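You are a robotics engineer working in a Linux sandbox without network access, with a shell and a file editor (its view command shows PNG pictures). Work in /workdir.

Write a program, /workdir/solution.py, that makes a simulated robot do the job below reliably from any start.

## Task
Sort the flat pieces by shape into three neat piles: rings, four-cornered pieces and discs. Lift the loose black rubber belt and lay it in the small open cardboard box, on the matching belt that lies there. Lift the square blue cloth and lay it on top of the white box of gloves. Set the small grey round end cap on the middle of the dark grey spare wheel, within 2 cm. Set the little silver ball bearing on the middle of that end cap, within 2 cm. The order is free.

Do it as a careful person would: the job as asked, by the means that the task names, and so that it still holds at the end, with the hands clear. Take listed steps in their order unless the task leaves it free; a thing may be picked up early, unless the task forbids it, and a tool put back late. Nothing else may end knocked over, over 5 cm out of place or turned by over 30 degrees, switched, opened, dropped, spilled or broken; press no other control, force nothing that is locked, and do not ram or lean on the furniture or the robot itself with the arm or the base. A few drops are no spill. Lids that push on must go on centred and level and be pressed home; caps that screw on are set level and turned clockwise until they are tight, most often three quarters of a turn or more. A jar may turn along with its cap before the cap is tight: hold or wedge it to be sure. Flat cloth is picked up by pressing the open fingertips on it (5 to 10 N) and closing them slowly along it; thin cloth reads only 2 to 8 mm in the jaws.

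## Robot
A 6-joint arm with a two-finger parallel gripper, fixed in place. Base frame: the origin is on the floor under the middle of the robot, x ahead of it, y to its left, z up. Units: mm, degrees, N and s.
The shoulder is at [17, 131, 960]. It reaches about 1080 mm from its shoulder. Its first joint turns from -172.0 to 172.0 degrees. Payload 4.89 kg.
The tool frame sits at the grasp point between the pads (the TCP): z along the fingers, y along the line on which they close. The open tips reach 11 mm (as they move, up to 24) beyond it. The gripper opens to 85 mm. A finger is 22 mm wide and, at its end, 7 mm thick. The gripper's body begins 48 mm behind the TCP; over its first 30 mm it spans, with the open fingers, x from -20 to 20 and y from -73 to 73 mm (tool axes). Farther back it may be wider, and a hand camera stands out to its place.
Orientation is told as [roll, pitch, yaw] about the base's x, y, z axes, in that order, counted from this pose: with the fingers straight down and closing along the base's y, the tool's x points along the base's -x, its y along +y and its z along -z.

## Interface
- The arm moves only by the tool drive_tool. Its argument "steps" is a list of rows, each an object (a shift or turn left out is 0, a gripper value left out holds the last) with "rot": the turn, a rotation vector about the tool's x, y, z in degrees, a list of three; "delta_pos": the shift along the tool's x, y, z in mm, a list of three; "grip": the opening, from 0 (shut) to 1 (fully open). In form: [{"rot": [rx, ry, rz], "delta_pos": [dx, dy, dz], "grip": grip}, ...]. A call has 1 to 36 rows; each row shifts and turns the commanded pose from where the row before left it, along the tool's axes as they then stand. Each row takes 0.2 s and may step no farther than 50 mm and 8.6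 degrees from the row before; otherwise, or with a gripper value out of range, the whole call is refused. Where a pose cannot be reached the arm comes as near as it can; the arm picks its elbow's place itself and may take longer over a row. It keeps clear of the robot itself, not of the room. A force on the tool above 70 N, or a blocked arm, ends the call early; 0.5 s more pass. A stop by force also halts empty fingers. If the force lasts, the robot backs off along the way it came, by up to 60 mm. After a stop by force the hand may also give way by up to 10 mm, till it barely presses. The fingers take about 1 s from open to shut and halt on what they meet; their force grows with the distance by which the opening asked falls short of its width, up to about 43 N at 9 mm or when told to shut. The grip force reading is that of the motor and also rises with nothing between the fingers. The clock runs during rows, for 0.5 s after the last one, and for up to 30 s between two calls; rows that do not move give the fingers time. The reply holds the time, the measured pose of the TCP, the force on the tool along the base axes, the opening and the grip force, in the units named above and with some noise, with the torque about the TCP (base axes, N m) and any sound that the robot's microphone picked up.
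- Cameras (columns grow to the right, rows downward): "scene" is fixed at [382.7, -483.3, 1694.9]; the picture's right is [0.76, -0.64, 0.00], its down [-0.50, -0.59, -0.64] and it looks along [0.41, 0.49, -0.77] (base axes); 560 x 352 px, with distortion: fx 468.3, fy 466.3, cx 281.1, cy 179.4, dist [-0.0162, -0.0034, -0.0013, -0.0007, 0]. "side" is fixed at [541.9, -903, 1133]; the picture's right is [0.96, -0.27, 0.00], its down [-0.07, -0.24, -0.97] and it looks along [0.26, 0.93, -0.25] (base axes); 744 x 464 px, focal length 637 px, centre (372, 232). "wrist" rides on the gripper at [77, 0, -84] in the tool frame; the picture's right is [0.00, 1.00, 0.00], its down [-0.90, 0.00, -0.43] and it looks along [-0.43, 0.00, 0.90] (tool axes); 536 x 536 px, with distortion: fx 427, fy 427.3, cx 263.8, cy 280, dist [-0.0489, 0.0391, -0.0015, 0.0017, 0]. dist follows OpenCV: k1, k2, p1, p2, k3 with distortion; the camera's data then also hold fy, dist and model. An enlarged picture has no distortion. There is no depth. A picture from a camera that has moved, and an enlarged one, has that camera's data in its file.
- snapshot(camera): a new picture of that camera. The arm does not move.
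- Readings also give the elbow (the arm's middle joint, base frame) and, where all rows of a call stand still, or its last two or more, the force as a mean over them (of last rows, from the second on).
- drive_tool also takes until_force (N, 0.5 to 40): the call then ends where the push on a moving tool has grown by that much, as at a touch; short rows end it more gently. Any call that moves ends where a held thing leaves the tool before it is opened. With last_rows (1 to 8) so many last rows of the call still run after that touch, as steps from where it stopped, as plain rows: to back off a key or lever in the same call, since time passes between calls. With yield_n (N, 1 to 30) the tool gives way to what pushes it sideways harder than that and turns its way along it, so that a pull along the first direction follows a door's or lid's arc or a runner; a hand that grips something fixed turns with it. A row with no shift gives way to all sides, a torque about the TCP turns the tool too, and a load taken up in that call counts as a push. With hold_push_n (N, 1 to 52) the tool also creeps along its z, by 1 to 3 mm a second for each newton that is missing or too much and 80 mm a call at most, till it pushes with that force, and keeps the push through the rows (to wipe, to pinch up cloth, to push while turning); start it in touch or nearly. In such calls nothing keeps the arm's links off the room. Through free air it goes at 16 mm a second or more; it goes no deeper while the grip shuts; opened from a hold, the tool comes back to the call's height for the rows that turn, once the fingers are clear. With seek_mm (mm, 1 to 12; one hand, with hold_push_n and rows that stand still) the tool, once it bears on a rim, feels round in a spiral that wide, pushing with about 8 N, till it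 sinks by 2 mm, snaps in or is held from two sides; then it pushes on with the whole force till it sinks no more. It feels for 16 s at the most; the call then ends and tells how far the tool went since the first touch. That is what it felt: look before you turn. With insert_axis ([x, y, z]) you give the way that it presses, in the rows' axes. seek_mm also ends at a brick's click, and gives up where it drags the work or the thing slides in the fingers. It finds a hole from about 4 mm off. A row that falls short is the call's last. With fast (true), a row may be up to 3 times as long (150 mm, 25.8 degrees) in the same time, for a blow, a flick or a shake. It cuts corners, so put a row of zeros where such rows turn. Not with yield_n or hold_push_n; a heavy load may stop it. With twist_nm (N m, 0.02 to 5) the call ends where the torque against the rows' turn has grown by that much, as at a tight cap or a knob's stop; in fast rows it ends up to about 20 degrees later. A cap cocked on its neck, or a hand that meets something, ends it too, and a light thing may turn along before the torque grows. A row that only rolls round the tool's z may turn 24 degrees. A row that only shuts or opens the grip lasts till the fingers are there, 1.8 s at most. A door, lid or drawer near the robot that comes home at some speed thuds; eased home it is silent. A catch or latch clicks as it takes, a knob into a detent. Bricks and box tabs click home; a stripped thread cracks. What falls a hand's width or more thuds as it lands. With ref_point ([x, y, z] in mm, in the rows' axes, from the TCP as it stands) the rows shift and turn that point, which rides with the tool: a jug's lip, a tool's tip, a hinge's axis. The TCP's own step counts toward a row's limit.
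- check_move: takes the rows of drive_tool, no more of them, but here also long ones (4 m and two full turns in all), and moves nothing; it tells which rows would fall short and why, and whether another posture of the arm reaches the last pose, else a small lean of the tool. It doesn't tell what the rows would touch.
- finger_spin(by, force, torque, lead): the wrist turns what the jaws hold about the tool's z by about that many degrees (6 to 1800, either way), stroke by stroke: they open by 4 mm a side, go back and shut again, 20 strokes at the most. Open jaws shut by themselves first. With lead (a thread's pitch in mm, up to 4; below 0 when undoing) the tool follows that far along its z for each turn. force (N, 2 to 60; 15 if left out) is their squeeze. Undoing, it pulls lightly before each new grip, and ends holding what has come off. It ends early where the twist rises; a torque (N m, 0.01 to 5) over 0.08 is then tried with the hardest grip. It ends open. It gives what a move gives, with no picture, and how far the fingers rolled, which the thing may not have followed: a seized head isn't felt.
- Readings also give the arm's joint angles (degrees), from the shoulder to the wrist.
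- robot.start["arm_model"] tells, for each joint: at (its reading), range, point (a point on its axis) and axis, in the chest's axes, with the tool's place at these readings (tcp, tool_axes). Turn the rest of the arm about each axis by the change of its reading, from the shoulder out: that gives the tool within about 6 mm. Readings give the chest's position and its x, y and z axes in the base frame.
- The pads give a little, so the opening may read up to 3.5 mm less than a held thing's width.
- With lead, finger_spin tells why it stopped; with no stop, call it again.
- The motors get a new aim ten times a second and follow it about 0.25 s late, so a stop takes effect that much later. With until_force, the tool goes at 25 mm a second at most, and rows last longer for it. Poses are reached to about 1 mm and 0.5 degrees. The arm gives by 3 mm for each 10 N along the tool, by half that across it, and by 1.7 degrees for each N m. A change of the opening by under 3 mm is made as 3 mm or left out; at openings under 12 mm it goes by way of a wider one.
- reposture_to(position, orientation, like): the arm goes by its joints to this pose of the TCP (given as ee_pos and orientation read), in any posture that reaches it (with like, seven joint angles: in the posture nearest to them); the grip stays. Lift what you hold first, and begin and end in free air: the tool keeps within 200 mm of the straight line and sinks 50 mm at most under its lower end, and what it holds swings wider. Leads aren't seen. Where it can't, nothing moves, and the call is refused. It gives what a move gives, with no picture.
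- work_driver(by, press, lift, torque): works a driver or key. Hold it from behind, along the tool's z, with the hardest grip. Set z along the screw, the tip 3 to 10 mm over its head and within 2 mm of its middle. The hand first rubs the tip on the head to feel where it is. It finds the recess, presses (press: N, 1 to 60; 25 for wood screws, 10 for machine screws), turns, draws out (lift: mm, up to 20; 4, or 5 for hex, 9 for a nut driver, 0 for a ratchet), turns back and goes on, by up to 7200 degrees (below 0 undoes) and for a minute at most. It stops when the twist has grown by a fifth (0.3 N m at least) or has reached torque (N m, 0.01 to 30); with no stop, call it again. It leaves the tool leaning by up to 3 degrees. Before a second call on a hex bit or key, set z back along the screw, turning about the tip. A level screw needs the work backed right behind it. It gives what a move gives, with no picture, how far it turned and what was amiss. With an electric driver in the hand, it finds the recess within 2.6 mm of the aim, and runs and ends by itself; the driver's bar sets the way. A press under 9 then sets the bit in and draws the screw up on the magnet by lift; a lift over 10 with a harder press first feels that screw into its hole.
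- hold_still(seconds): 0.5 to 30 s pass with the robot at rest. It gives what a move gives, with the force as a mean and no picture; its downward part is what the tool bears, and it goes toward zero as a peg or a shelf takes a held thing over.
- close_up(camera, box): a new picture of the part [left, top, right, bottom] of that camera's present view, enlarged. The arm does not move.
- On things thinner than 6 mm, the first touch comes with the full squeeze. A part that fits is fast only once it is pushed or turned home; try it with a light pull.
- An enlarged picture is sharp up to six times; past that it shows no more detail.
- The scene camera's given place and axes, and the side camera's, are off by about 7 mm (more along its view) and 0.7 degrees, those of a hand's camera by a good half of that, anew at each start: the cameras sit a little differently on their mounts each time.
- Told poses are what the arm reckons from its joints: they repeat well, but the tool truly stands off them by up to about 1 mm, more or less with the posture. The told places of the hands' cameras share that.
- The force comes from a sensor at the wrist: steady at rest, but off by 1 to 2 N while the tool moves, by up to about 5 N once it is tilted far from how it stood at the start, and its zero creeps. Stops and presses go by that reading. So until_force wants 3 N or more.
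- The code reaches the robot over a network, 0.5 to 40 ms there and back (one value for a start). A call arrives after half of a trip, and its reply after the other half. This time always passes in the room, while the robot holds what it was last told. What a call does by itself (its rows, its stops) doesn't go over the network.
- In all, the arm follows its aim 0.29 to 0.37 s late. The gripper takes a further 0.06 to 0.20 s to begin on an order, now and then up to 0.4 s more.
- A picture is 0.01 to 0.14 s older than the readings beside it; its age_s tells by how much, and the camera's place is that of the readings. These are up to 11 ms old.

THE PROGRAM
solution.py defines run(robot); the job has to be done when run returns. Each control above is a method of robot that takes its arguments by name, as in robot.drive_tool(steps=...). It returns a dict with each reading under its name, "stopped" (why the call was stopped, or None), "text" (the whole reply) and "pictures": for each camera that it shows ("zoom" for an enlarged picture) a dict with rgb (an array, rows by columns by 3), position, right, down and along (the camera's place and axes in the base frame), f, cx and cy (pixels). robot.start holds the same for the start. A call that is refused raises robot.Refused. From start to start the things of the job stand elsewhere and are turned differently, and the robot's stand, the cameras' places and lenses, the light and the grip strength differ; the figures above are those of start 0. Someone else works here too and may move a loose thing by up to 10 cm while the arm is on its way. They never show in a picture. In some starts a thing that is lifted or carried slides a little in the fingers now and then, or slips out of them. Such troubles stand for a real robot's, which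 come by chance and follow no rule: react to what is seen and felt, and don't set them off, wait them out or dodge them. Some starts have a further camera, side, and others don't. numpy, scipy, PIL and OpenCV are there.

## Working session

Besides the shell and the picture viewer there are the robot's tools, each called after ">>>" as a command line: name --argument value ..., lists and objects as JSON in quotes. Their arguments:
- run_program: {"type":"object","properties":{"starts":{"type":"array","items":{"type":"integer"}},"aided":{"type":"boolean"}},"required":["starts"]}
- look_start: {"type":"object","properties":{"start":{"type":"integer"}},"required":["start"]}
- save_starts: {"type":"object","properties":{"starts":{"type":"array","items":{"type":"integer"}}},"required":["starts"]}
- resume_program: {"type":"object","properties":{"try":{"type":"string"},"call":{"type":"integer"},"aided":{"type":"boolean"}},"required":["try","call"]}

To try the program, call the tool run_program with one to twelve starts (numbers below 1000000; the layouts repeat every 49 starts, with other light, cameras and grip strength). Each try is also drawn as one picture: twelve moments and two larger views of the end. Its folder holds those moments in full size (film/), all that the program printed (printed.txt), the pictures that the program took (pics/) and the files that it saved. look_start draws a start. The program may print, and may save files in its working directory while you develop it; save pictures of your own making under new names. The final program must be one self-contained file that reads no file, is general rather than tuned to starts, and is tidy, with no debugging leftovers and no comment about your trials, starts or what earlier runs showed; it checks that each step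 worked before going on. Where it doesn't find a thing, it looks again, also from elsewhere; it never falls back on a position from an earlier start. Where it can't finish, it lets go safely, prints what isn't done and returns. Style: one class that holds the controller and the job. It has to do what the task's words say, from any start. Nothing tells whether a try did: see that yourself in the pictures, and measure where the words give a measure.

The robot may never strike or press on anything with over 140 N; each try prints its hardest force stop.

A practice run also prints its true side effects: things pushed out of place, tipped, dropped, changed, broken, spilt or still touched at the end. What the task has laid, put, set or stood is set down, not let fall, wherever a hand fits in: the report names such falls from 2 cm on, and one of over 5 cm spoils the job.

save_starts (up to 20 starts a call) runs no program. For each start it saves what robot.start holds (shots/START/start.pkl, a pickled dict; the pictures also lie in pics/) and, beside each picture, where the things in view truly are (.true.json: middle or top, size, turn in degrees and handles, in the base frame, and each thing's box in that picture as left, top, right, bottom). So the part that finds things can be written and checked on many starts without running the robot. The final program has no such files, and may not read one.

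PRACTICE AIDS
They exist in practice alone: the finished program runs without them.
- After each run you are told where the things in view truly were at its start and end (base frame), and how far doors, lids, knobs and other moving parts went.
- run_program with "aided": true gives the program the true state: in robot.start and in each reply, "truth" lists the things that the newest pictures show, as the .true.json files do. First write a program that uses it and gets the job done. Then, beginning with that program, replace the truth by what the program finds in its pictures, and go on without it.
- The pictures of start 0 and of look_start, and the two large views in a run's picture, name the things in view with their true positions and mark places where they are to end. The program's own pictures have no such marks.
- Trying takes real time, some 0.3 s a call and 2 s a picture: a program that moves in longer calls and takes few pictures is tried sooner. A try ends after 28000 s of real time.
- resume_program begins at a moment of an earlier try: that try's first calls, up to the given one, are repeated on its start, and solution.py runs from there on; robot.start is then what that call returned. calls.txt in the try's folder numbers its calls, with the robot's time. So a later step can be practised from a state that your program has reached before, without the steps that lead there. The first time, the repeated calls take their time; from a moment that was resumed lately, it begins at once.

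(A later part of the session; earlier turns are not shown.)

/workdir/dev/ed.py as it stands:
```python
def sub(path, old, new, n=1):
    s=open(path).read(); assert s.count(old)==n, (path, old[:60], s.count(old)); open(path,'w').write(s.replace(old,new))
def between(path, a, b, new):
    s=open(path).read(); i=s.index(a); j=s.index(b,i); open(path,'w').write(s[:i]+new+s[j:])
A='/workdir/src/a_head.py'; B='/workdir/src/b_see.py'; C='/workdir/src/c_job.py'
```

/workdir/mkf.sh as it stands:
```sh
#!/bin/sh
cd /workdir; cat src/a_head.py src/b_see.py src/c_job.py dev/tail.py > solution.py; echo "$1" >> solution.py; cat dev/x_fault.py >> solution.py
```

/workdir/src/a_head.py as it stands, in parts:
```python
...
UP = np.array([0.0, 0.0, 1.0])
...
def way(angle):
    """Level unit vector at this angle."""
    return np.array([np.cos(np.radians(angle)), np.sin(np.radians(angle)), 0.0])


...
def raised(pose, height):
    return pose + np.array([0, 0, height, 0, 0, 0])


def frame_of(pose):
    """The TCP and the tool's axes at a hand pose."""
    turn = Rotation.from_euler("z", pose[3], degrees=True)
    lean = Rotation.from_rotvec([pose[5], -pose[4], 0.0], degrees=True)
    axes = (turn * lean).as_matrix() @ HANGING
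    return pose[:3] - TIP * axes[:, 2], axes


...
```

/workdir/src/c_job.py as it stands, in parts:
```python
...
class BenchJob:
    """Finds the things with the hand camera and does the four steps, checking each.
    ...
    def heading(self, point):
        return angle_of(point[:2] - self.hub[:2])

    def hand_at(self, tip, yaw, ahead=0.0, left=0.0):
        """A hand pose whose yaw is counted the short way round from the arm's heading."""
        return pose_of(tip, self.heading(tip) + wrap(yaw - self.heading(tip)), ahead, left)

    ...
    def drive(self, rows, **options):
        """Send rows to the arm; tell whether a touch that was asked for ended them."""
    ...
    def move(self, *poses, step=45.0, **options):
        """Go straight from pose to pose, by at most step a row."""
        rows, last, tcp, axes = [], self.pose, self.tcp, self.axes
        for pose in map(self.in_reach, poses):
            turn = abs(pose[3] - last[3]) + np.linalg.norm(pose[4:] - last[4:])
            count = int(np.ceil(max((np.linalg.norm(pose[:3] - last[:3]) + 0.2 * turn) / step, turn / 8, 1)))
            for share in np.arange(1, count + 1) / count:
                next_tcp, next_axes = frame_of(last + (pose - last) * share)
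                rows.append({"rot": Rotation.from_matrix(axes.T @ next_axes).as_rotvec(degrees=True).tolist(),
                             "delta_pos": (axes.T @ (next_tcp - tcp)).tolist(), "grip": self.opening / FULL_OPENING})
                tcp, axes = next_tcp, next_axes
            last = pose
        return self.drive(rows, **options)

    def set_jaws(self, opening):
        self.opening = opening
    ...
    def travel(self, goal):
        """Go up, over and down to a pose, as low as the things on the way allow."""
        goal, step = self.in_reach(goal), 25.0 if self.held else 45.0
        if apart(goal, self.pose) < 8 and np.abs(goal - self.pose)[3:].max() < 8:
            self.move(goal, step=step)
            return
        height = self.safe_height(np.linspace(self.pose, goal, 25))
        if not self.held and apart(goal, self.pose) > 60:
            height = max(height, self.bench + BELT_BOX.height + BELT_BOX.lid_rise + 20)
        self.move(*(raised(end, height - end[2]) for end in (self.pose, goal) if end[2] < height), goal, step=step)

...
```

>>> run_program --starts '[49,50,51,52,54,56]' --aided true

```text
start 49: the program ran to its end; ended at 130 s after 81 calls; force stops 0; side effects: none; picture: runs/029_start49/film.png
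truly, at the start (base frame, mm): roll end cap middle [744.0, 118.0, 788.0], turned -142.0 degrees; spare wheel middle [847.0, -25.0, 791.0], turned -23.0 degrees; ball bearing middle [720.0, -115.0, 783.0], turned -3.0 degrees; new belt middle [925.0, 350.0, 786.0]; belt box middle [756.0, 337.0, 796.0], turned -148.0 degrees; microfibre cloth middle [732.0, -252.0, 783.0], its own corners [[612.0, -140.0, 783.0], [619.0, -364.0, 784.0], [845.0, -359.0, 783.0], [838.0, -135.0, 784.0]], 100% lying open; box of nitrile gloves middle [986.0, -227.0, 813.0], turned -41.0 degrees; boxed belt middle [756.0, 337.0, 790.0]; belt box lid middle [820.0, 237.0, 845.0], turned to 150.0 degrees (shut 0.0, open 150.0)
truly, at the end (base frame, mm): roll end cap middle [744.0, 118.0, 788.0], turned -142.0 degrees; spare wheel middle [847.0, -25.0, 791.0], turned -23.0 degrees; ball bearing middle [720.0, -115.0, 783.0], turned -3.0 degrees; new belt middle [754.0, 331.0, 804.0]; belt box middle [754.0, 337.0, 796.0], turned -147.0 degrees; microfibre cloth middle [732.0, -252.0, 783.0], its own corners [[612.0, -140.0, 783.0], [619.0, -364.0, 784.0], [845.0, -359.0, 783.0], [838.0, -135.0, 784.0]], 100% lying open; box of nitrile gloves middle [986.0, -227.0, 813.0], turned -41.0 degrees; boxed belt middle [750.0, 333.0, 790.0]; belt box lid middle [817.0, 237.0, 845.0], turned to 150.0 degrees (shut 0.0, open 150.0)
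truly, parts that move: belt box lid turns from 0 (shut) to 150 (open) degrees: 150 at the start, 150 to 150 on the way, 150 at the end; worn bristle barrel turns from 0 (shut) to 360 (open) degrees: -0 at the start, -0 to -0 on the way, -0 at the end; white height cam turns from 0 (shut) to 180 (open) degrees: 0 at the start, 0 to 0 on the way, 0 at the end; new bristle barrel turns from 0 (shut) to 360 (open) degrees: 0 at the start, 0 to 0 on the way, 0 at the end
78s FAULT drop belt at [704. 349. 802.]
82s box_belt: RuntimeError('the belt slipped out of the fingers')
130s 18 pictures

start 50: the program ran to its end; ended at 125 s after 75 calls; force stops 0; side effects: none; picture: runs/029_start50/film.png
truly, at the start (base frame, mm): roll end cap middle [729.0, 54.0, 788.0], turned 3.0 degrees; spare wheel middle [969.0, 140.0, 791.0], turned 128.0 degrees; ball bearing middle [759.0, -63.0, 783.0], turned 84.0 degrees; new belt middle [925.0, 400.0, 786.0]; belt box middle [783.0, 357.0, 796.0], turned -158.0 degrees; microfibre cloth middle [732.0, -202.0, 783.0], its own corners [[612.0, -90.0, 783.0], [618.0, -314.0, 784.0], [845.0, -309.0, 783.0], [838.0, -85.0, 784.0]], 100% lying open; box of nitrile gloves middle [966.0, -200.0, 813.0], turned -4.0 degrees
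truly, at the end (base frame, mm): roll end cap middle [729.0, 54.0, 788.0], turned 3.0 degrees; spare wheel middle [969.0, 140.0, 791.0], turned 128.0 degrees; ball bearing middle [759.0, -63.0, 783.0], turned 84.0 degrees; new belt middle [785.0, 360.0, 804.0]; belt box middle [783.0, 357.0, 796.0], turned -158.0 degrees; microfibre cloth middle [732.0, -202.0, 783.0], its own corners [[612.0, -90.0, 783.0], [618.0, -314.0, 784.0], [845.0, -309.0, 783.0], [838.0, -85.0, 784.0]], 100% lying open; box of nitrile gloves middle [966.0, -200.0, 813.0], turned -4.0 degrees; belt box lid middle [827.0, 247.0, 845.0], turned to 150.0 degrees (shut 0.0, open 150.0); boxed belt middle [782.0, 356.0, 790.0]; amber screwdriver middle [1196.0, 414.0, 792.0], turned -104.0 degrees; worn bristle barrel middle [1136.0, 141.0, 820.0], turned to -0.0 degrees (shut 0.0, open 360.0)
truly, parts that move: belt box lid turns from 0 (shut) to 150 (open) degrees: 150 at the start, 150 to 150 on the way, 150 at the end; worn bristle barrel turns from 0 (shut) to 360 (open) degrees: -0 at the start, -0 to -0 on the way, -0 at the end; new bristle barrel turns from 0 (shut) to 360 (open) degrees: 0 at the start, 0 to 0 on the way, 0 at the end; white height cam turns from 0 (shut) to 180 (open) degrees: 0 at the start, 0 to 0 on the way, 0 at the end
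74s FAULT drop belt at [773. 376. 943.]
78s box_belt: RuntimeError('the belt slipped out of the fingers')
125s 17 pictures

start 51: the program ran to its end; ended at 183 s after 111 calls; force stops 0; side effects: none; picture: runs/029_start51/film.png
truly, at the start (base frame, mm): roll end cap middle [734.0, 300.0, 788.0], turned -85.0 degrees; spare wheel middle [894.0, 226.0, 791.0], turned -116.0 degrees; ball bearing middle [603.0, -38.0, 783.0], turned -28.0 degrees; new belt middle [825.0, 350.0, 786.0]; belt box middle [579.0, 337.0, 796.0], turned 31.0 degrees; microfibre cloth middle [632.0, -252.0, 783.0], its own corners [[512.0, -140.0, 783.0], [519.0, -364.0, 784.0], [745.0, -359.0, 783.0], [738.0, -135.0, 784.0]], 100% lying open; box of nitrile gloves middle [839.0, -172.0, 813.0], turned 77.0 degrees; belt box lid middle [518.0, 439.0, 845.0], turned to 150.0 degrees (shut 0.0, open 150.0); boxed belt middle [579.0, 337.0, 790.0]
truly, at the end (base frame, mm): roll end cap middle [734.0, 300.0, 788.0], turned -85.0 degrees; spare wheel middle [894.0, 226.0, 791.0], turned -116.0 degrees; ball bearing middle [603.0, -38.0, 783.0], turned -28.0 degrees; new belt middle [582.0, 335.0, 804.0]; belt box middle [579.0, 337.0, 796.0], turned 31.0 degrees; microfibre cloth middle [632.0, -252.0, 783.0], its own corners [[512.0, -140.0, 783.0], [519.0, -364.0, 784.0], [745.0, -359.0, 783.0], [738.0, -135.0, 784.0]], 100% lying open; box of nitrile gloves middle [839.0, -172.0, 813.0], turned 77.0 degrees; belt box lid middle [518.0, 439.0, 845.0], turned to 150.0 degrees (shut 0.0, open 150.0); boxed belt middle [579.0, 337.0, 790.0]
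truly, parts that move: belt box lid turns from 0 (shut) to 150 (open) degrees: 150 at the start, 150 to 150 on the way, 150 at the end; worn bristle barrel turns from 0 (shut) to 360 (open) degrees: -0 at the start, -0 to -0 on the way, -0 at the end; white height cam turns from 0 (shut) to 180 (open) degrees: 0 at the start, 0 to 0 on the way, 0 at the end
82s FAULT drop belt at [548. 345. 871.]
85s box_belt: RuntimeError('the belt slipped out of the fingers')
108s box_belt: RuntimeError("the fingers didn't come down on the surface")
132s box_belt: RuntimeError("the fingers didn't come down on the surface")
183s 26 pictures

start 52: the program ran to its end; ended at 138 s after 79 calls; force stops 0; side effects: none; picture: runs/029_start52/film.png
truly, at the start (base frame, mm): roll end cap middle [748.0, 166.0, 788.0], turned -132.0 degrees; spare wheel middle [923.0, 62.0, 791.0], turned -133.0 degrees; ball bearing middle [626.0, 19.0, 783.0], turned -25.0 degrees; new belt middle [875.0, 400.0, 786.0]; belt box middle [634.0, 360.0, 796.0], turned 169.0 degrees; microfibre cloth middle [682.0, -202.0, 783.0], its own corners [[562.0, -90.0, 783.0], [569.0, -314.0, 784.0], [795.0, -309.0, 783.0], [788.0, -85.0, 784.0]], 100% lying open; box of nitrile gloves middle [949.0, -186.0, 813.0], turned -80.0 degrees; belt box lid middle [611.0, 244.0, 845.0], turned to 150.0 degrees (shut 0.0, open 150.0); boxed belt middle [634.0, 360.0, 790.0]
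truly, at the end (base frame, mm): roll end cap middle [748.0, 166.0, 788.0], turned -132.0 degrees; spare wheel middle [923.0, 62.0, 791.0], turned -133.0 degrees; ball bearing middle [626.0, 19.0, 783.0], turned -25.0 degrees; new belt middle [632.0, 365.0, 804.0]; belt box middle [633.0, 361.0, 796.0], turned 170.0 degrees; microfibre cloth middle [682.0, -202.0, 783.0], its own corners [[562.0, -90.0, 783.0], [569.0, -314.0, 784.0], [795.0, -309.0, 783.0], [788.0, -85.0, 784.0]], 100% lying open; box of nitrile gloves middle [949.0, -186.0, 813.0], turned -80.0 degrees; belt box lid middle [612.0, 244.0, 845.0], turned to 150.0 degrees (shut 0.0, open 150.0); boxed belt middle [633.0, 360.0, 790.0]
truly, parts that move: belt box lid turns from 0 (shut) to 150 (open) degrees: 150 at the start, 150 to 150 on the way, 150 at the end; worn bristle barrel turns from 0 (shut) to 360 (open) degrees: -0 at the start, -0 to -0 on the way, -0 at the end; white height cam turns from 0 (shut) to 180 (open) degrees: 0 at the start, 0 to 0 on the way, 0 at the end; new bristle barrel turns from 0 (shut) to 360 (open) degrees: 0 at the start, 0 to 0 on the way, 0 at the end; west vacuum wheel turns from 0 (shut) to 360 (open) degrees: -0 at the start, -0 to -0 on the way, -0 at the end
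85s FAULT drop belt at [654. 328. 817.]
88s box_belt: RuntimeError('the belt slipped out of the fingers')
138s 18 pictures

start 54: the program ran to its end; ended at 134 s after 75 calls; force stops 0; side effects: none; picture: runs/029_start54/film.png
truly, at the start (base frame, mm): roll end cap middle [662.0, 131.0, 788.0], turned -15.0 degrees; spare wheel middle [931.0, 95.0, 791.0], turned 41.0 degrees; ball bearing middle [854.0, 202.0, 783.0], turned -94.0 degrees; new belt middle [925.0, 350.0, 786.0]; belt box middle [637.0, 482.0, 796.0], turned -91.0 degrees; microfibre cloth middle [732.0, -252.0, 783.0], its own corners [[612.0, -140.0, 783.0], [618.0, -364.0, 784.0], [845.0, -359.0, 783.0], [838.0, -135.0, 784.0]], 100% lying open; box of nitrile gloves middle [1005.0, -229.0, 813.0], turned -109.0 degrees
truly, at the end (base frame, mm): roll end cap middle [662.0, 131.0, 788.0], turned -15.0 degrees; spare wheel middle [931.0, 95.0, 791.0], turned 41.0 degrees; ball bearing middle [854.0, 202.0, 783.0], turned -94.0 degrees; new belt middle [637.0, 479.0, 804.0]; belt box middle [637.0, 482.0, 796.0], turned -90.0 degrees; microfibre cloth middle [732.0, -252.0, 783.0], its own corners [[612.0, -140.0, 783.0], [618.0, -364.0, 784.0], [845.0, -359.0, 783.0], [838.0, -135.0, 784.0]], 100% lying open; box of nitrile gloves middle [1005.0, -229.0, 813.0], turned -109.0 degrees; boxed belt middle [638.0, 481.0, 790.0]; belt box lid middle [756.0, 481.0, 845.0], turned to 150.0 degrees (shut 0.0, open 150.0)
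truly, parts that move: belt box lid turns from 0 (shut) to 150 (open) degrees: 150 at the start, 150 to 150 on the way, 150 at the end; worn bristle barrel turns from 0 (shut) to 360 (open) degrees: -0 at the start, -0 to -0 on the way, -0 at the end; white height cam turns from 0 (shut) to 180 (open) degrees: 0 at the start, 0 to 0 on the way, 0 at the end; new bristle barrel turns from 0 (shut) to 360 (open) degrees: 0 at the start, 0 to 0 on the way, 0 at the end
80s FAULT drop belt at [617. 505. 986.]
83s box_belt: RuntimeError('the belt slipped out of the fingers')
134s 17 pictures

start 56: the program ran to its end; ended at 137 s after 79 calls; force stops 0; side effects: none; picture: runs/029_start56/film.png
truly, at the start (base frame, mm): roll end cap middle [638.0, 276.0, 788.0], turned 16.0 degrees; spare wheel middle [618.0, 71.0, 791.0], turned -46.0 degrees; ball bearing middle [529.0, 1.0, 783.0], turned -38.0 degrees; new belt middle [825.0, 400.0, 786.0]; belt box middle [616.0, 561.0, 796.0], turned -121.0 degrees; microfibre cloth middle [632.0, -202.0, 783.0], its own corners [[512.0, -90.0, 783.0], [518.0, -314.0, 784.0], [745.0, -309.0, 783.0], [738.0, -85.0, 784.0]], 100% lying open; box of nitrile gloves middle [851.0, -78.0, 813.0], turned 77.0 degrees
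truly, at the end (base frame, mm): roll end cap middle [638.0, 276.0, 788.0], turned 16.0 degrees; spare wheel middle [618.0, 71.0, 791.0], turned -46.0 degrees; ball bearing middle [529.0, 1.0, 783.0], turned -38.0 degrees; new belt middle [615.0, 555.0, 802.0]; belt box middle [617.0, 560.0, 796.0], turned -121.0 degrees; microfibre cloth middle [632.0, -202.0, 783.0], its own corners [[512.0, -90.0, 783.0], [518.0, -314.0, 784.0], [745.0, -309.0, 783.0], [738.0, -85.0, 784.0]], 100% lying open; box of nitrile gloves middle [851.0, -78.0, 813.0], turned 77.0 degrees; belt box lid middle [719.0, 499.0, 845.0], turned to 150.0 degrees (shut 0.0, open 150.0); boxed belt middle [617.0, 560.0, 790.0]
truly, parts that move: drill clutch ring turns from 0 (shut) to 120 (open) degrees: 60 at the start, 60 to 60 on the way, 60 at the end; yellow direction slider slides from -5 (shut) to 5 (open) mm: 0 at the start, 0 to 0 on the way, 0 at the end; drill trigger slides from 0 (shut) to 8 (open) mm: -0 at the start, -0 to -0 on the way, -0 at the end; belt box lid turns from 0 (shut) to 150 (open) degrees: 150 at the start, 150 to 150 on the way, 150 at the end; worn bristle barrel turns from 0 (shut) to 360 (open) degrees: -0 at the start, -0 to -0 on the way, -0 at the end; white height cam turns from 0 (shut) to 180 (open) degrees: 0 at the start, 0 to 0 on the way, 0 at the end; west vacuum wheel turns from 0 (shut) to 360 (open) degrees: -0 at the start, -0 to -0 on the way, -0 at the end
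83s FAULT drop belt at [626. 528. 852.]
86s box_belt: RuntimeError('the belt slipped out of the fingers')
137s 18 pictures
```

```bash
cd /workdir; sed -n '/FAULT/,$p' runs/029_start51/trace.txt | cut -c1-130 | grep -v -E 'drive (1[0-9]|5|7) +->' | head -50; python dev/rp.py 029_start51:11,12,14,15,19
```

```text
FAULT belt
    85.0 drive 1  -> [548.0, 345.3, 871.4, 75.2, 0.0, 0.1] w 0.0 F [0.3, -0.3, 0.1]  
!! box_belt RuntimeError('the belt slipped out of the fingers')
>> let_go
    86.2 drive 1  -> [548.0, 345.3, 871.4, 75.2, 0.0, 0.1] w 11.9 F [0.3, -0.4, 0.2]  
    87.4 drive 3  -> [547.6, 345.3, 916.6, 75.2, 0.0, 0.1] w 11.9 F [0.4, -0.3, -0.3]  
>> box_belt
    89.2 drive 6  -> [555.2, 322.8, 929.6, 32.8, 0.1, 0.2] w 85.3 F [0.6, 0.0, -0.3]  
    90.1 picture #11
         sight belt box [577.2, 336.8, 779.9] yaw 120 score 0.84
    94.6 picture #12
    98.5 picture #13
   102.3 picture #14
   108.4 drive 6 {'until_force': 3.5} -> [593.8, 285.3, 811.4, 18.0, 0.1, 0.1] w 17.6 F [0.9, -0.4, 1.5] stopped in row 6: the for
!! box_belt RuntimeError("the fingers didn't come down on the surface")
>> let_go
   109.6 drive 1  -> [593.8, 285.3, 811.4, 18.0, 0.1, 0.2] w 29.5 F [0.5, -0.2, 0.2]  
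   110.8 drive 3  -> [593.9, 285.4, 856.8, 18.0, 0.2, 0.2] w 29.5 F [0.2, -0.3, 0.1]  
>> box_belt
   112.7 drive 3  -> [553.6, 321.6, 929.6, 33.5, 0.1, -0.1] w 85.3 F [0.5, -0.8, 0.1]  
   113.5 picture #15
         sight belt box [577.2, 336.7, 779.9] yaw 120 score 0.85
   117.8 picture #16
   121.7 picture #17
   125.6 picture #18
   132.4 drive 6 {'until_force': 3.5} -> [608.2, 295.6, 811.4, 35.7, 0.2, 0.1] w 18.4 F [0.2, 0.0, 0.8] stopped in row 6: the forc
!! box_belt RuntimeError("the fingers didn't come down on the surface")
>> let_go
   133.4 drive 1  -> [608.2, 295.6, 811.4, 35.7, 0.2, 0.1] w 30.2 F [0.1, -0.3, 0.4]  
   134.6 drive 3  -> [608.0, 295.8, 856.3, 35.7, 0.2, 0.1] w 30.2 F [0.5, -0.4, -0.3]  
>> box_belt
   136.4 drive 3  -> [553.8, 321.7, 929.7, 33.0, -0.4, -0.3] w 85.3 F [0.4, -0.4, -0.1]  
   137.2 picture #19
         sight belt box [577.3, 336.7, 779.9] yaw 120 score 0.85
   141.8 picture #20
   145.7 picture #21
   149.5 picture #22
   155.3 drive 20  -> [626.8, 327.1, 834.3, 77.0, -0.1, -0.2] w 18.0 F [0.0, -0.4, 0.4]  
   157.1 drive 6 {'until_force': 3.5} -> [626.2, 326.4, 806.5, 77.5, -0.1, -0.1] w 18.0 F [0.2, -0.5, 0.2]  
   159.9 drive 11 {'until_force': 3.5} -> [626.0, 327.9, 789.7, 77.0, 0.1, 0.3] w 18.0 F [0.6, -0.4, 0.3]  
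   160.7 drive 1  -> [625.7, 326.8, 799.6, 77.5, -0.1, -0.2] w 18.0 F [0.6, -0.5, 0.0]  
   162.2 drive 1  -> [625.7, 326.8, 799.7, 77.5, -0.1, -0.2] w 1.4 F [0.5, -0.3, -0.1]  
   163.2 drive 2  -> [626.0, 327.5, 814.1, 77.5, -0.1, -0.1] w 1.4 F [0.3, -0.6, 0.1]  
   165.4 drive 8  -> [607.5, 328.0, 942.9, 75.3, 0.2, 0.1] w 1.4 F [0.7, -0.4, -0.2]  
   166.2 picture #23
         sight belt box [578.9, 337.3, 779.9] yaw 120 score 0.55
   171.8 drive 14 {'until_force': 8} -> [619.3, 326.4, 814.2, 75.0, -0.1, -0.2] w 1.4 F [0.3, -0.7, 0.3]  
   173.0 drive 3 {'until_force': 3.5} -> [628.8, 323.5, 804.6, 75.0, 0.1, 0.2] w 1.4 F [-0.2, -0.7, 0.1]  
   175.0 drive 7 {'until_force': 3.5} -> [629.6, 324.3, 799.1, 75.1, -0.0, 0.2] w 1.4 F [0.1, -0.8, 1.4] stopped in row 7: the for
   176.0 drive 1  -> [629.5, 324.3, 799.0, 75.1, -0.0, 0.2] w 10.8 F [0.1, -0.7, 0.0]  
```

View /workdir/v/m1.png

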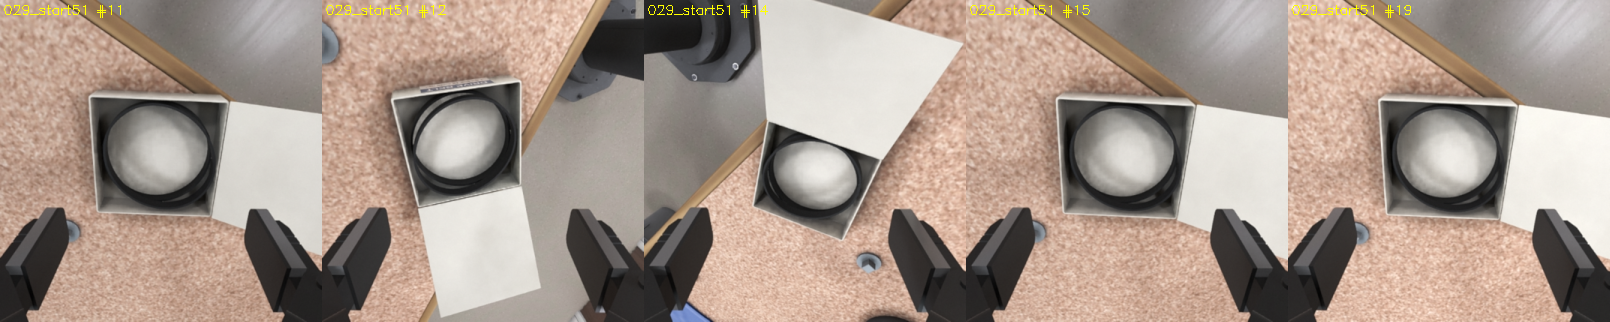

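```bash
cd /workdir; grep -l "glove box isn't" runs/028*/printed.txt; sed -n '/>> lay_cloth/,$p' runs/028_start50/trace.txt | cut -c1-120 | grep -E 'sight|picture|>>|!!|search' | head -40; grep -h -E 'cloth|glove' runs/028_start{49,51,52,53,54,56,85}/printed.txt | cut -c1-110
```

```text
runs/028_start50/printed.txt
runs/028_start53/printed.txt
runs/028_start54/printed.txt
>> lay_cloth
   263.5 picture #32
         sight cloth [730.6, -203.1, 780.2] yaw 90 score 0.99
   282.9 picture #33
         sight glove box [961.5, -199.5, 780.2] yaw 176 score 0.70
>> check_cloth
   300.1 picture #34
!! check_cloth RuntimeError("the cloth doesn't lie on the middle of the glove box")
>> lay_cloth
   302.1 picture #35
         sight cloth [957.7, -248.6, 780.2] yaw 83 score 0.65
   304.0 picture #36
         sight cloth [961.0, -249.2, 780.2] yaw 83 score 0.66
   319.4 picture #37
         sight glove box [912.4, -244.5, 780.2] yaw 0 score 0.00
search glove box
   321.7 picture #38
         sight glove box [912.4, -244.5, 780.2] yaw 0 score 0.00
   324.2 picture #39
         sight glove box [912.4, -244.5, 780.2] yaw 0 score 0.00
   327.1 picture #40
         sight glove box [894.5, -197.0, 780.2] yaw 176 score 0.07
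!! lay_cloth RuntimeError("the glove box isn't where it was")
>> let_go
>> put_back
>> lay_cloth
search glove box
   341.8 picture #41
         sight glove box [961.4, -202.0, 780.2] yaw 176 score 0.60
   344.2 picture #42
         sight cloth [877.5, -270.2, 780.2] yaw 90 score 0.42
   346.1 picture #43
         sight cloth [880.1, -267.2, 780.2] yaw 42 score 0.47
   364.1 picture #44
         sight glove box [962.5, -199.4, 780.2] yaw 176 score 0.86
>> check_cloth
   381.6 picture #45
>> check_belt
   385.9 picture #46
         sight belt box [782.3, 354.2, 780.2] yaw 292 score 0.74
307s FAULT drop cloth at [ 750. -216. 1133.]
311s lay_cloth: RuntimeError('the cloth slipped out of the fingers')
313s search cloth
324s FAULT drop cloth at [ 627. -184. 1095.]
328s lay_cloth: RuntimeError('the cloth slipped out of the fingers')
330s search cloth
370s check_cloth: RuntimeError("the cloth doesn't lie on the glove box")
306s FAULT drop cloth at [ 693. -186. 1088.]
310s lay_cloth: RuntimeError('the cloth slipped out of the fingers')
313s search cloth
FAULT glove box off by [-31. -57.   0.]
277s check_cloth: RuntimeError("the cloth doesn't lie on the middle of the glove box")
298s search glove box
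305s lay_cloth: RuntimeError("the glove box isn't where it was")
318s search glove box
365s check_cloth: RuntimeError("the cloth doesn't lie on the middle of the glove box")
312s FAULT drop cloth at [ 755. -223. 1092.]
316s lay_cloth: RuntimeError('the cloth slipped out of the fingers')
318s search cloth
366s check_cloth: RuntimeError("the cloth doesn't lie on the middle of the glove box")
376s lay_cloth: RuntimeError('the fingers missed the cloth')
404s search glove box
414s lay_cloth: RuntimeError("the glove box isn't where it was")
438s search glove box
444s check_cloth: RuntimeError("the cloth doesn't lie on the glove box")
FAULT glove box off by [ 17. -92.   0.]
330s check_cloth: RuntimeError("the cloth doesn't lie on the glove box")
FAULT glove box off by [44. 35.  0.]
270s check_cloth: RuntimeError("the cloth doesn't lie on the middle of the glove box")
```

```bash
cd /workdir; python dev/rp.py 028_start50:33,34,37,38,39,40,41,43,44,45
```

```text
(no output)
```

View /workdir/v/m1.png

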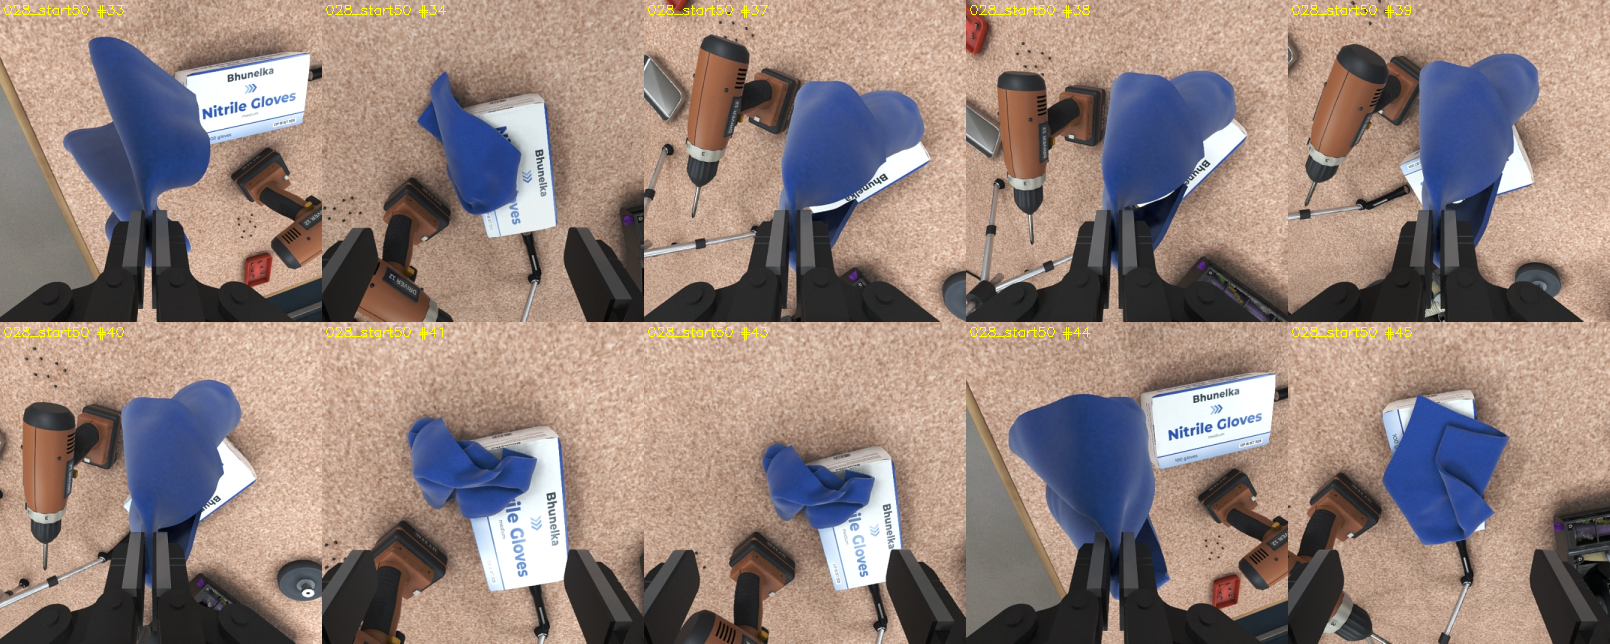

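```bash
cd /workdir; sed -n '/>> lay_cloth/,$p' runs/028_start50/trace.txt | cut -c1-120 | sed -n '1,46p'
```

```text
>> lay_cloth
   262.6 drive 12  -> [652.9, -179.2, 1060.0, -17.1, 0.2, 0.2] w 85.2 F [0.0, 0.2, -0.3]  
   263.5 picture #32
         sight cloth [730.6, -203.1, 780.2] yaw 90 score 0.99
   265.4 drive 6  -> [730.4, -119.4, 871.5, -0.0, 0.0, -0.2] w 27.6 F [0.1, -0.3, -0.4]  
   270.9 drive 26 {'until_force': 5} -> [730.7, -119.3, 783.4, -0.1, -0.3, 0.1] w 27.6 F [-0.2, 0.0, 1.5] stopped in row
   274.6 drive 10 {'hold_push_n': 7} -> [730.8, -119.6, 783.0, -0.1, 0.0, 0.5] w 3.6 F [-1.0, 0.3, 6.8]  
   277.6 drive 12  -> [730.2, -201.6, 1079.5, 0.0, -0.1, 0.0] w 3.6 F [-0.1, -0.2, -0.9]  
   282.0 drive 19  -> [746.8, -152.0, 1128.7, -102.4, 0.4, 12.1] w 3.6 F [0.4, -0.1, -1.0]  
   282.9 picture #33
         sight glove box [961.5, -199.5, 780.2] yaw 176 score 0.70
   285.7 drive 8  -> [752.6, -232.8, 996.5, -94.4, 0.0, -0.2] w 3.2 F [0.4, -0.3, -1.0]  
   289.2 drive 14  -> [932.1, -244.5, 904.8, -93.9, 1.4, 4.9] w 3.2 F [0.4, -0.2, -0.8]  
   293.2 drive 9 {'until_force': 6} -> [1002.3, -251.1, 856.2, -93.8, 5.7, 16.2] w 3.2 F [-0.1, -0.1, 0.6]  
   294.4 drive 1  -> [1002.5, -251.2, 856.8, -93.8, 5.7, 16.2] w 34.0 F [0.8, -0.3, 1.7]  
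   296.0 drive 4  -> [978.8, -240.5, 941.6, -93.8, 5.7, 16.2] w 34.4 F [0.6, 0.2, -0.4]  
>> check_cloth
   299.2 drive 12  -> [846.7, -226.2, 1080.7, -15.9, 1.8, 0.1] w 85.2 F [0.5, 0.3, -0.6]  
   300.1 picture #34
!! check_cloth RuntimeError("the cloth doesn't lie on the middle of the glove box")
>> lay_cloth
   301.2 drive 2  -> [824.6, -219.5, 1127.5, -15.9, 2.1, 0.1] w 85.2 F [-0.3, -0.1, -0.8]  
   302.1 picture #35
         sight cloth [957.7, -248.6, 780.2] yaw 83 score 0.65
   303.1 drive 2  -> [858.4, -221.2, 1060.4, -15.4, 3.9, -0.2] w 85.2 F [0.2, -0.2, -0.1]  
   304.0 picture #36
         sight cloth [961.0, -249.2, 780.2] yaw 83 score 0.66
   307.3 drive 13  -> [877.0, -234.5, 870.5, 83.0, 0.0, 0.3] w 28.4 F [0.9, 0.0, -0.7]  
   309.4 drive 26 {'until_force': 5} -> [877.0, -234.7, 849.1, 82.9, -0.1, 0.2] w 28.4 F [0.4, -0.1, 1.9] stopped in row
   313.5 drive 10 {'hold_push_n': 7} -> [877.2, -234.9, 848.8, 83.0, -0.1, -0.1] w 4.4 F [-0.2, -0.6, 6.7]  
   316.5 drive 12  -> [960.6, -248.6, 1144.5, 83.1, -8.1, -27.6] w 4.0 F [0.2, 0.3, -0.7]  
   318.5 drive 30  -> [905.4, -235.4, 1143.2, 44.3, -6.3, -19.9] w 3.6 F [1.6, 0.1, 0.4]  
   319.4 picture #37
         sight glove box [912.4, -244.5, 780.2] yaw 0 score 0.00
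search glove box
   320.9 drive 13  -> [891.7, -233.3, 1143.4, 30.7, -2.1, -18.3] w 3.6 F [1.5, 0.5, 0.5]  
   321.7 picture #38
         sight glove box [912.4, -244.5, 780.2] yaw 0 score 0.00
   323.4 drive 5  -> [862.9, -295.0, 1142.9, 58.6, 2.0, -14.0] w 3.6 F [0.7, 0.1, -0.5]  
   324.2 picture #39
         sight glove box [912.4, -244.5, 780.2] yaw 0 score 0.00
   326.2 drive 25  -> [865.4, -279.2, 1143.3, 39.2, 2.0, -10.6] w 3.6 F [0.6, 0.2, -0.4]  
   327.1 picture #40
         sight glove box [894.5, -197.0, 780.2] yaw 176 score 0.07
!! lay_cloth RuntimeError("the glove box isn't where it was")
>> let_go
```

```bash
cd /workdir; grep -n -E ' 3(1[0-9]|2[0-9])\.[0-9]' runs/028_start50/calls.txt | cut -c1-250 | head -20; head -3 runs/028_start50/calls.txt
```

```text
202:202 313.5 s drive_tool
203:203 316.5 s drive_tool
204:204 318.5 s drive_tool
205:205 319.4 s drive_tool
206:206 319.4 s snapshot
207:207 320.9 s drive_tool
208:208 321.7 s drive_tool
209:209 321.7 s snapshot
210:210 323.4 s drive_tool
211:211 324.2 s drive_tool
212:212 324.2 s snapshot
213:213 326.2 s drive_tool
214:214 327.1 s drive_tool
215:215 327.1 s snapshot
1 1.4 s drive_tool
2 2.3 s drive_tool
3 2.3 s snapshot
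```

```bash
cd /workdir; cat src/a_head.py src/b_see.py src/c_job.py > solution.py; cat >> solution.py <<'EOF'

def run(robot):
    job=BenchJob(robot); job.opening=0.0
    print(job.pose.round(1), robot.start['joint angles'])
    old=job.note
    def note(r):
        print(r['text'][:900]); old(r)
    job.note=note
    box=np.array([912.4,-244.5,780.2]); h=job.heading(box)
    goal=job.hand_at(box - way(h) * 220 + UP * 330, h - 90, 0, 12)
    job.move(raised(goal,1144.5-goal[2]),goal,step=25)
    print(job.pose.round(1), goal)
EOF
```

```text
(no output)
```

>>> resume_program --try "028_start50" --call 203

```text
start 50: the program ran to its end; ended at 319 s after 1 calls; force stops 0; side effects: cloth is still touched; picture: runs/030_start50/film.png
truly, at the start (base frame, mm): roll end cap middle [729.0, 54.0, 788.0], turned 3.0 degrees; spare wheel middle [969.0, 140.0, 791.0], turned 128.0 degrees; ball bearing middle [759.0, -63.0, 783.0], turned 84.0 degrees; new belt middle [925.0, 400.0, 786.0]; belt box middle [783.0, 357.0, 796.0], turned -158.0 degrees; microfibre cloth middle [732.0, -202.0, 783.0], its own corners [[612.0, -90.0, 783.0], [618.0, -314.0, 784.0], [845.0, -309.0, 783.0], [838.0, -85.0, 784.0]], 100% lying open; box of nitrile gloves middle [966.0, -200.0, 813.0], turned -4.0 degrees
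truly, at the end (base frame, mm): roll end cap middle [966.0, 139.0, 811.0], turned 8.0 degrees; spare wheel middle [969.0, 140.0, 791.0], turned 128.0 degrees; ball bearing middle [968.0, 140.0, 822.0], turned 112.0 degrees; new belt middle [804.0, 360.0, 807.0]; belt box middle [783.0, 357.0, 796.0], turned -158.0 degrees; microfibre cloth middle [894.0, -243.0, 1044.0], its own corners [[908.0, -202.0, 1051.0], [869.0, -216.0, 1066.0], [883.0, -276.0, 940.0], [914.0, -239.0, 923.0]], 20% lying open; box of nitrile gloves middle [966.0, -200.0, 813.0], turned -4.0 degrees; drill clutch ring middle [1052.0, -356.0, 978.0], turned to 60.0 degrees (shut 0.0, open 120.0); yellow direction slider middle [1009.0, -376.0, 951.0], slid to 0.0 (shut -5.0, open 5.0); drill chuck middle [1081.0, -343.0, 978.0], turned to 0.0 degrees (shut 0.0, open 360.0); brown cordless drill middle [986.0, -387.0, 916.0], turned 25.0 degrees; drill trigger middle [1023.0, -370.0, 934.0], slid to -0.0 (shut 0.0, open 8.0); brown-band battery middle [1005.0, -378.0, 811.0], turned 25.0 degrees
truly, parts that move: belt box lid turns from 0 (shut) to 150 (open) degrees: 150 at the start, 150 to 150 on the way, 150 at the end; worn bristle barrel turns from 0 (shut) to 360 (open) degrees: -0 at the start, -0 to -0 on the way, -0 at the end; new bristle barrel turns from 0 (shut) to 360 (open) degrees: 0 at the start, 0 to 0 on the way, 0 at the end; white height cam turns from 0 (shut) to 180 (open) degrees: 0 at the start, 0 to 0 on the way, 0 at the end; east vacuum wheel turns from 0 (shut) to 360 (open) degrees: 0 at the start, 0 to 0 on the way, 0 at the end; west vacuum wheel turns from 0 (shut) to 360 (open) degrees: -0 at the start, -0 to -0 on the way, -0 at the end; drill trigger slides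 from 0 (shut) to 8 (open) mm: -0 at the start, -0 to -0 on the way, -0 at the end; yellow direction slider slides from -5 (shut) to 5 (open) mm: 0 at the start, 0 to 0 on the way, 0 at the end
[ 960.5 -248.6 1144.4   83.1   -8.1  -27.6] [-23.8, 50.9, 0.0, 23.9, 103.6, 89.7, -106.8]
time_s: 318.5
ee_pos: [901.7, -227.4, 1166.7]
orientation: [-20.1, 6.2, 43.2]
wrist_force: [1.7, -0.1, 0.4]
torque: [0.03, 0.25, -0.02]
grip_width: 3.6
gripper_force: 24.7
joint angles: [-20.0, 59.7, 0.0, 1.1, 76.4, 104.2, -66.3]
elbow: [407.0, -119.0, 1174.1]
out of reach, approached as far as the arm can: row 7 (row 7: joint 3 at its end (1 is at the shoulder); short by 6.0 mm and 7.0 degrees)
joints allow a turn about the tool's z of: [240.0, -100.0]
chest position: [0.0, 0.0, 960.2]
chest axes: [[1.0, 0.0, 0.0], [0.0, 1.0, 0.0], [0.0, 0.0, 1.0]]
[ 905.7 -235.2 1143.8   44.3   -6.3  -20. ] [ 700.92757023 -183.84184763 1110.2        -106.00485896    0.
   12.        ]
```

```bash
cd /workdir; cat > dev/t_short.py <<'EOF'
import glob,re,sys
for f in sorted(glob.glob(f'/workdir/runs/{sys.argv[1]}/trace.txt')):
    t0=0; ctx=''
    for l in open(f):
        if l.startswith('>>'): ctx=l[3:].strip()
        m=re.match(r'\s*([\d.]+) (drive (\d+)|picture)',l)
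        if not m: continue
        t=float(m[1])
        if m[3] and 'stopped' not in l and t-t0<int(m[3])*0.2+0.35: print(f.split('/')[-2],ctx,round(t-t0,1),l[:100].rstrip())
        t0=t
EOF
python dev/t_short.py '02[6-9]_*'
```

```text
028_start50 lay_cloth 2.0    318.5 drive 30  -> [905.4, -235.4, 1143.2, 44.3, -6.3, -19.9] w 3.6 F [1.6, 0.1, 0.4]
028_start50 lay_cloth 1.5    320.9 drive 13  -> [891.7, -233.3, 1143.4, 30.7, -2.1, -18.3] w 3.6 F [1.5, 0.5, 0.5]
028_start50 lay_cloth 2.0    326.2 drive 25  -> [865.4, -279.2, 1143.3, 39.2, 2.0, -10.6] w 3.6 F [0.6, 0.2, -0.4]
028_start53 lay_cloth 2.0    296.6 drive 30  -> [931.7, -121.1, 1144.8, 55.4, -6.5, -19.8] w 4.0 F [-0.1, 0.2, -0.5]
028_start53 lay_cloth 1.0    298.5 drive 13  -> [928.3, -121.3, 1144.4, 52.8, -5.9, -19.4] w 4.0 F [0.3, 0.1, -0.1]
028_start53 lay_cloth 2.4    304.4 drive 25  -> [900.0, -187.2, 1143.1, 49.6, 2.2, -11.8] w 4.0 F [-0.1, 0.2, -0.2]
028_start54 lay_cloth 2.6    403.2 drive 36  -> [975.5, -217.3, 1142.9, 70.3, -12.5, -27.4] w 3.7 F [-0.2, 0.7, 0.7]
028_start54 lay_cloth 2.2    406.3 drive 18  -> [963.0, -215.5, 1141.8, 59.0, -8.5, -27.0] w 3.7 F [-0.3, 0.3, 0.6]
028_start54 lay_cloth 2.6    413.1 drive 27  -> [924.4, -265.9, 1143.1, 48.8, 4.1, -19.2] w 3.7 F [-0.1, 0.2, 0.4]
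```

```bash
cd /workdir; cat > /tmp/e.py <<'EOF'
exec(open('/workdir/dev/ed.py').read())
sub(A,'''def frame_of(pose):''','''def lean_of(pose):
    """A pose's lean in the room, as x + iy."""
    return complex(*pose[4:]) * np.exp(1j * np.radians(pose[3]))


def poses_between(first, last, count):
    """So many poses from one to another, along which the lean in the room changes evenly."""
    poses = np.linspace(first, last, count)
    leans = np.linspace(lean_of(first), lean_of(last), count) / np.exp(1j * np.radians(poses[:, 3]))
    return np.column_stack([poses[:, :4], leans.real, leans.imag])


def frame_of(pose):''')
sub(C,'''            turn = abs(pose[3] - last[3]) + np.linalg.norm(pose[4:] - last[4:])
''','''            turn = abs(pose[3] - last[3]) + abs(lean_of(pose) - lean_of(last))
''')
sub(C,'''            for share in np.arange(1, count + 1) / count:
                next_tcp, next_axes = frame_of(last + (pose - last) * share)
''','''            for next_tcp, next_axes in map(frame_of, poses_between(last, pose, count + 1)[1:]):
''')
sub(C,'''        return self.drive(rows, **options)

    def set_jaws''','''        touched = self.drive(rows, **options)
        if not touched and np.abs(self.pose - last).max() > 10:
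            raise RuntimeError("the arm fell short of its goal")
        return touched

    def set_jaws''')
sub(C,'"""Go straight from pose to pose, by at most step a row."""','"""Go straight from pose to pose, by at most step a row; tell whether a touch ended the move."""')
sub(C,'np.linspace(self.pose, goal, 25)','poses_between(self.pose, goal, 25)')
EOF
python /tmp/e.py; ./mkf.sh "SEED=1; WHICH=['cloth','shift']; ONLY='cloth'"
```

```text
(no output)
```

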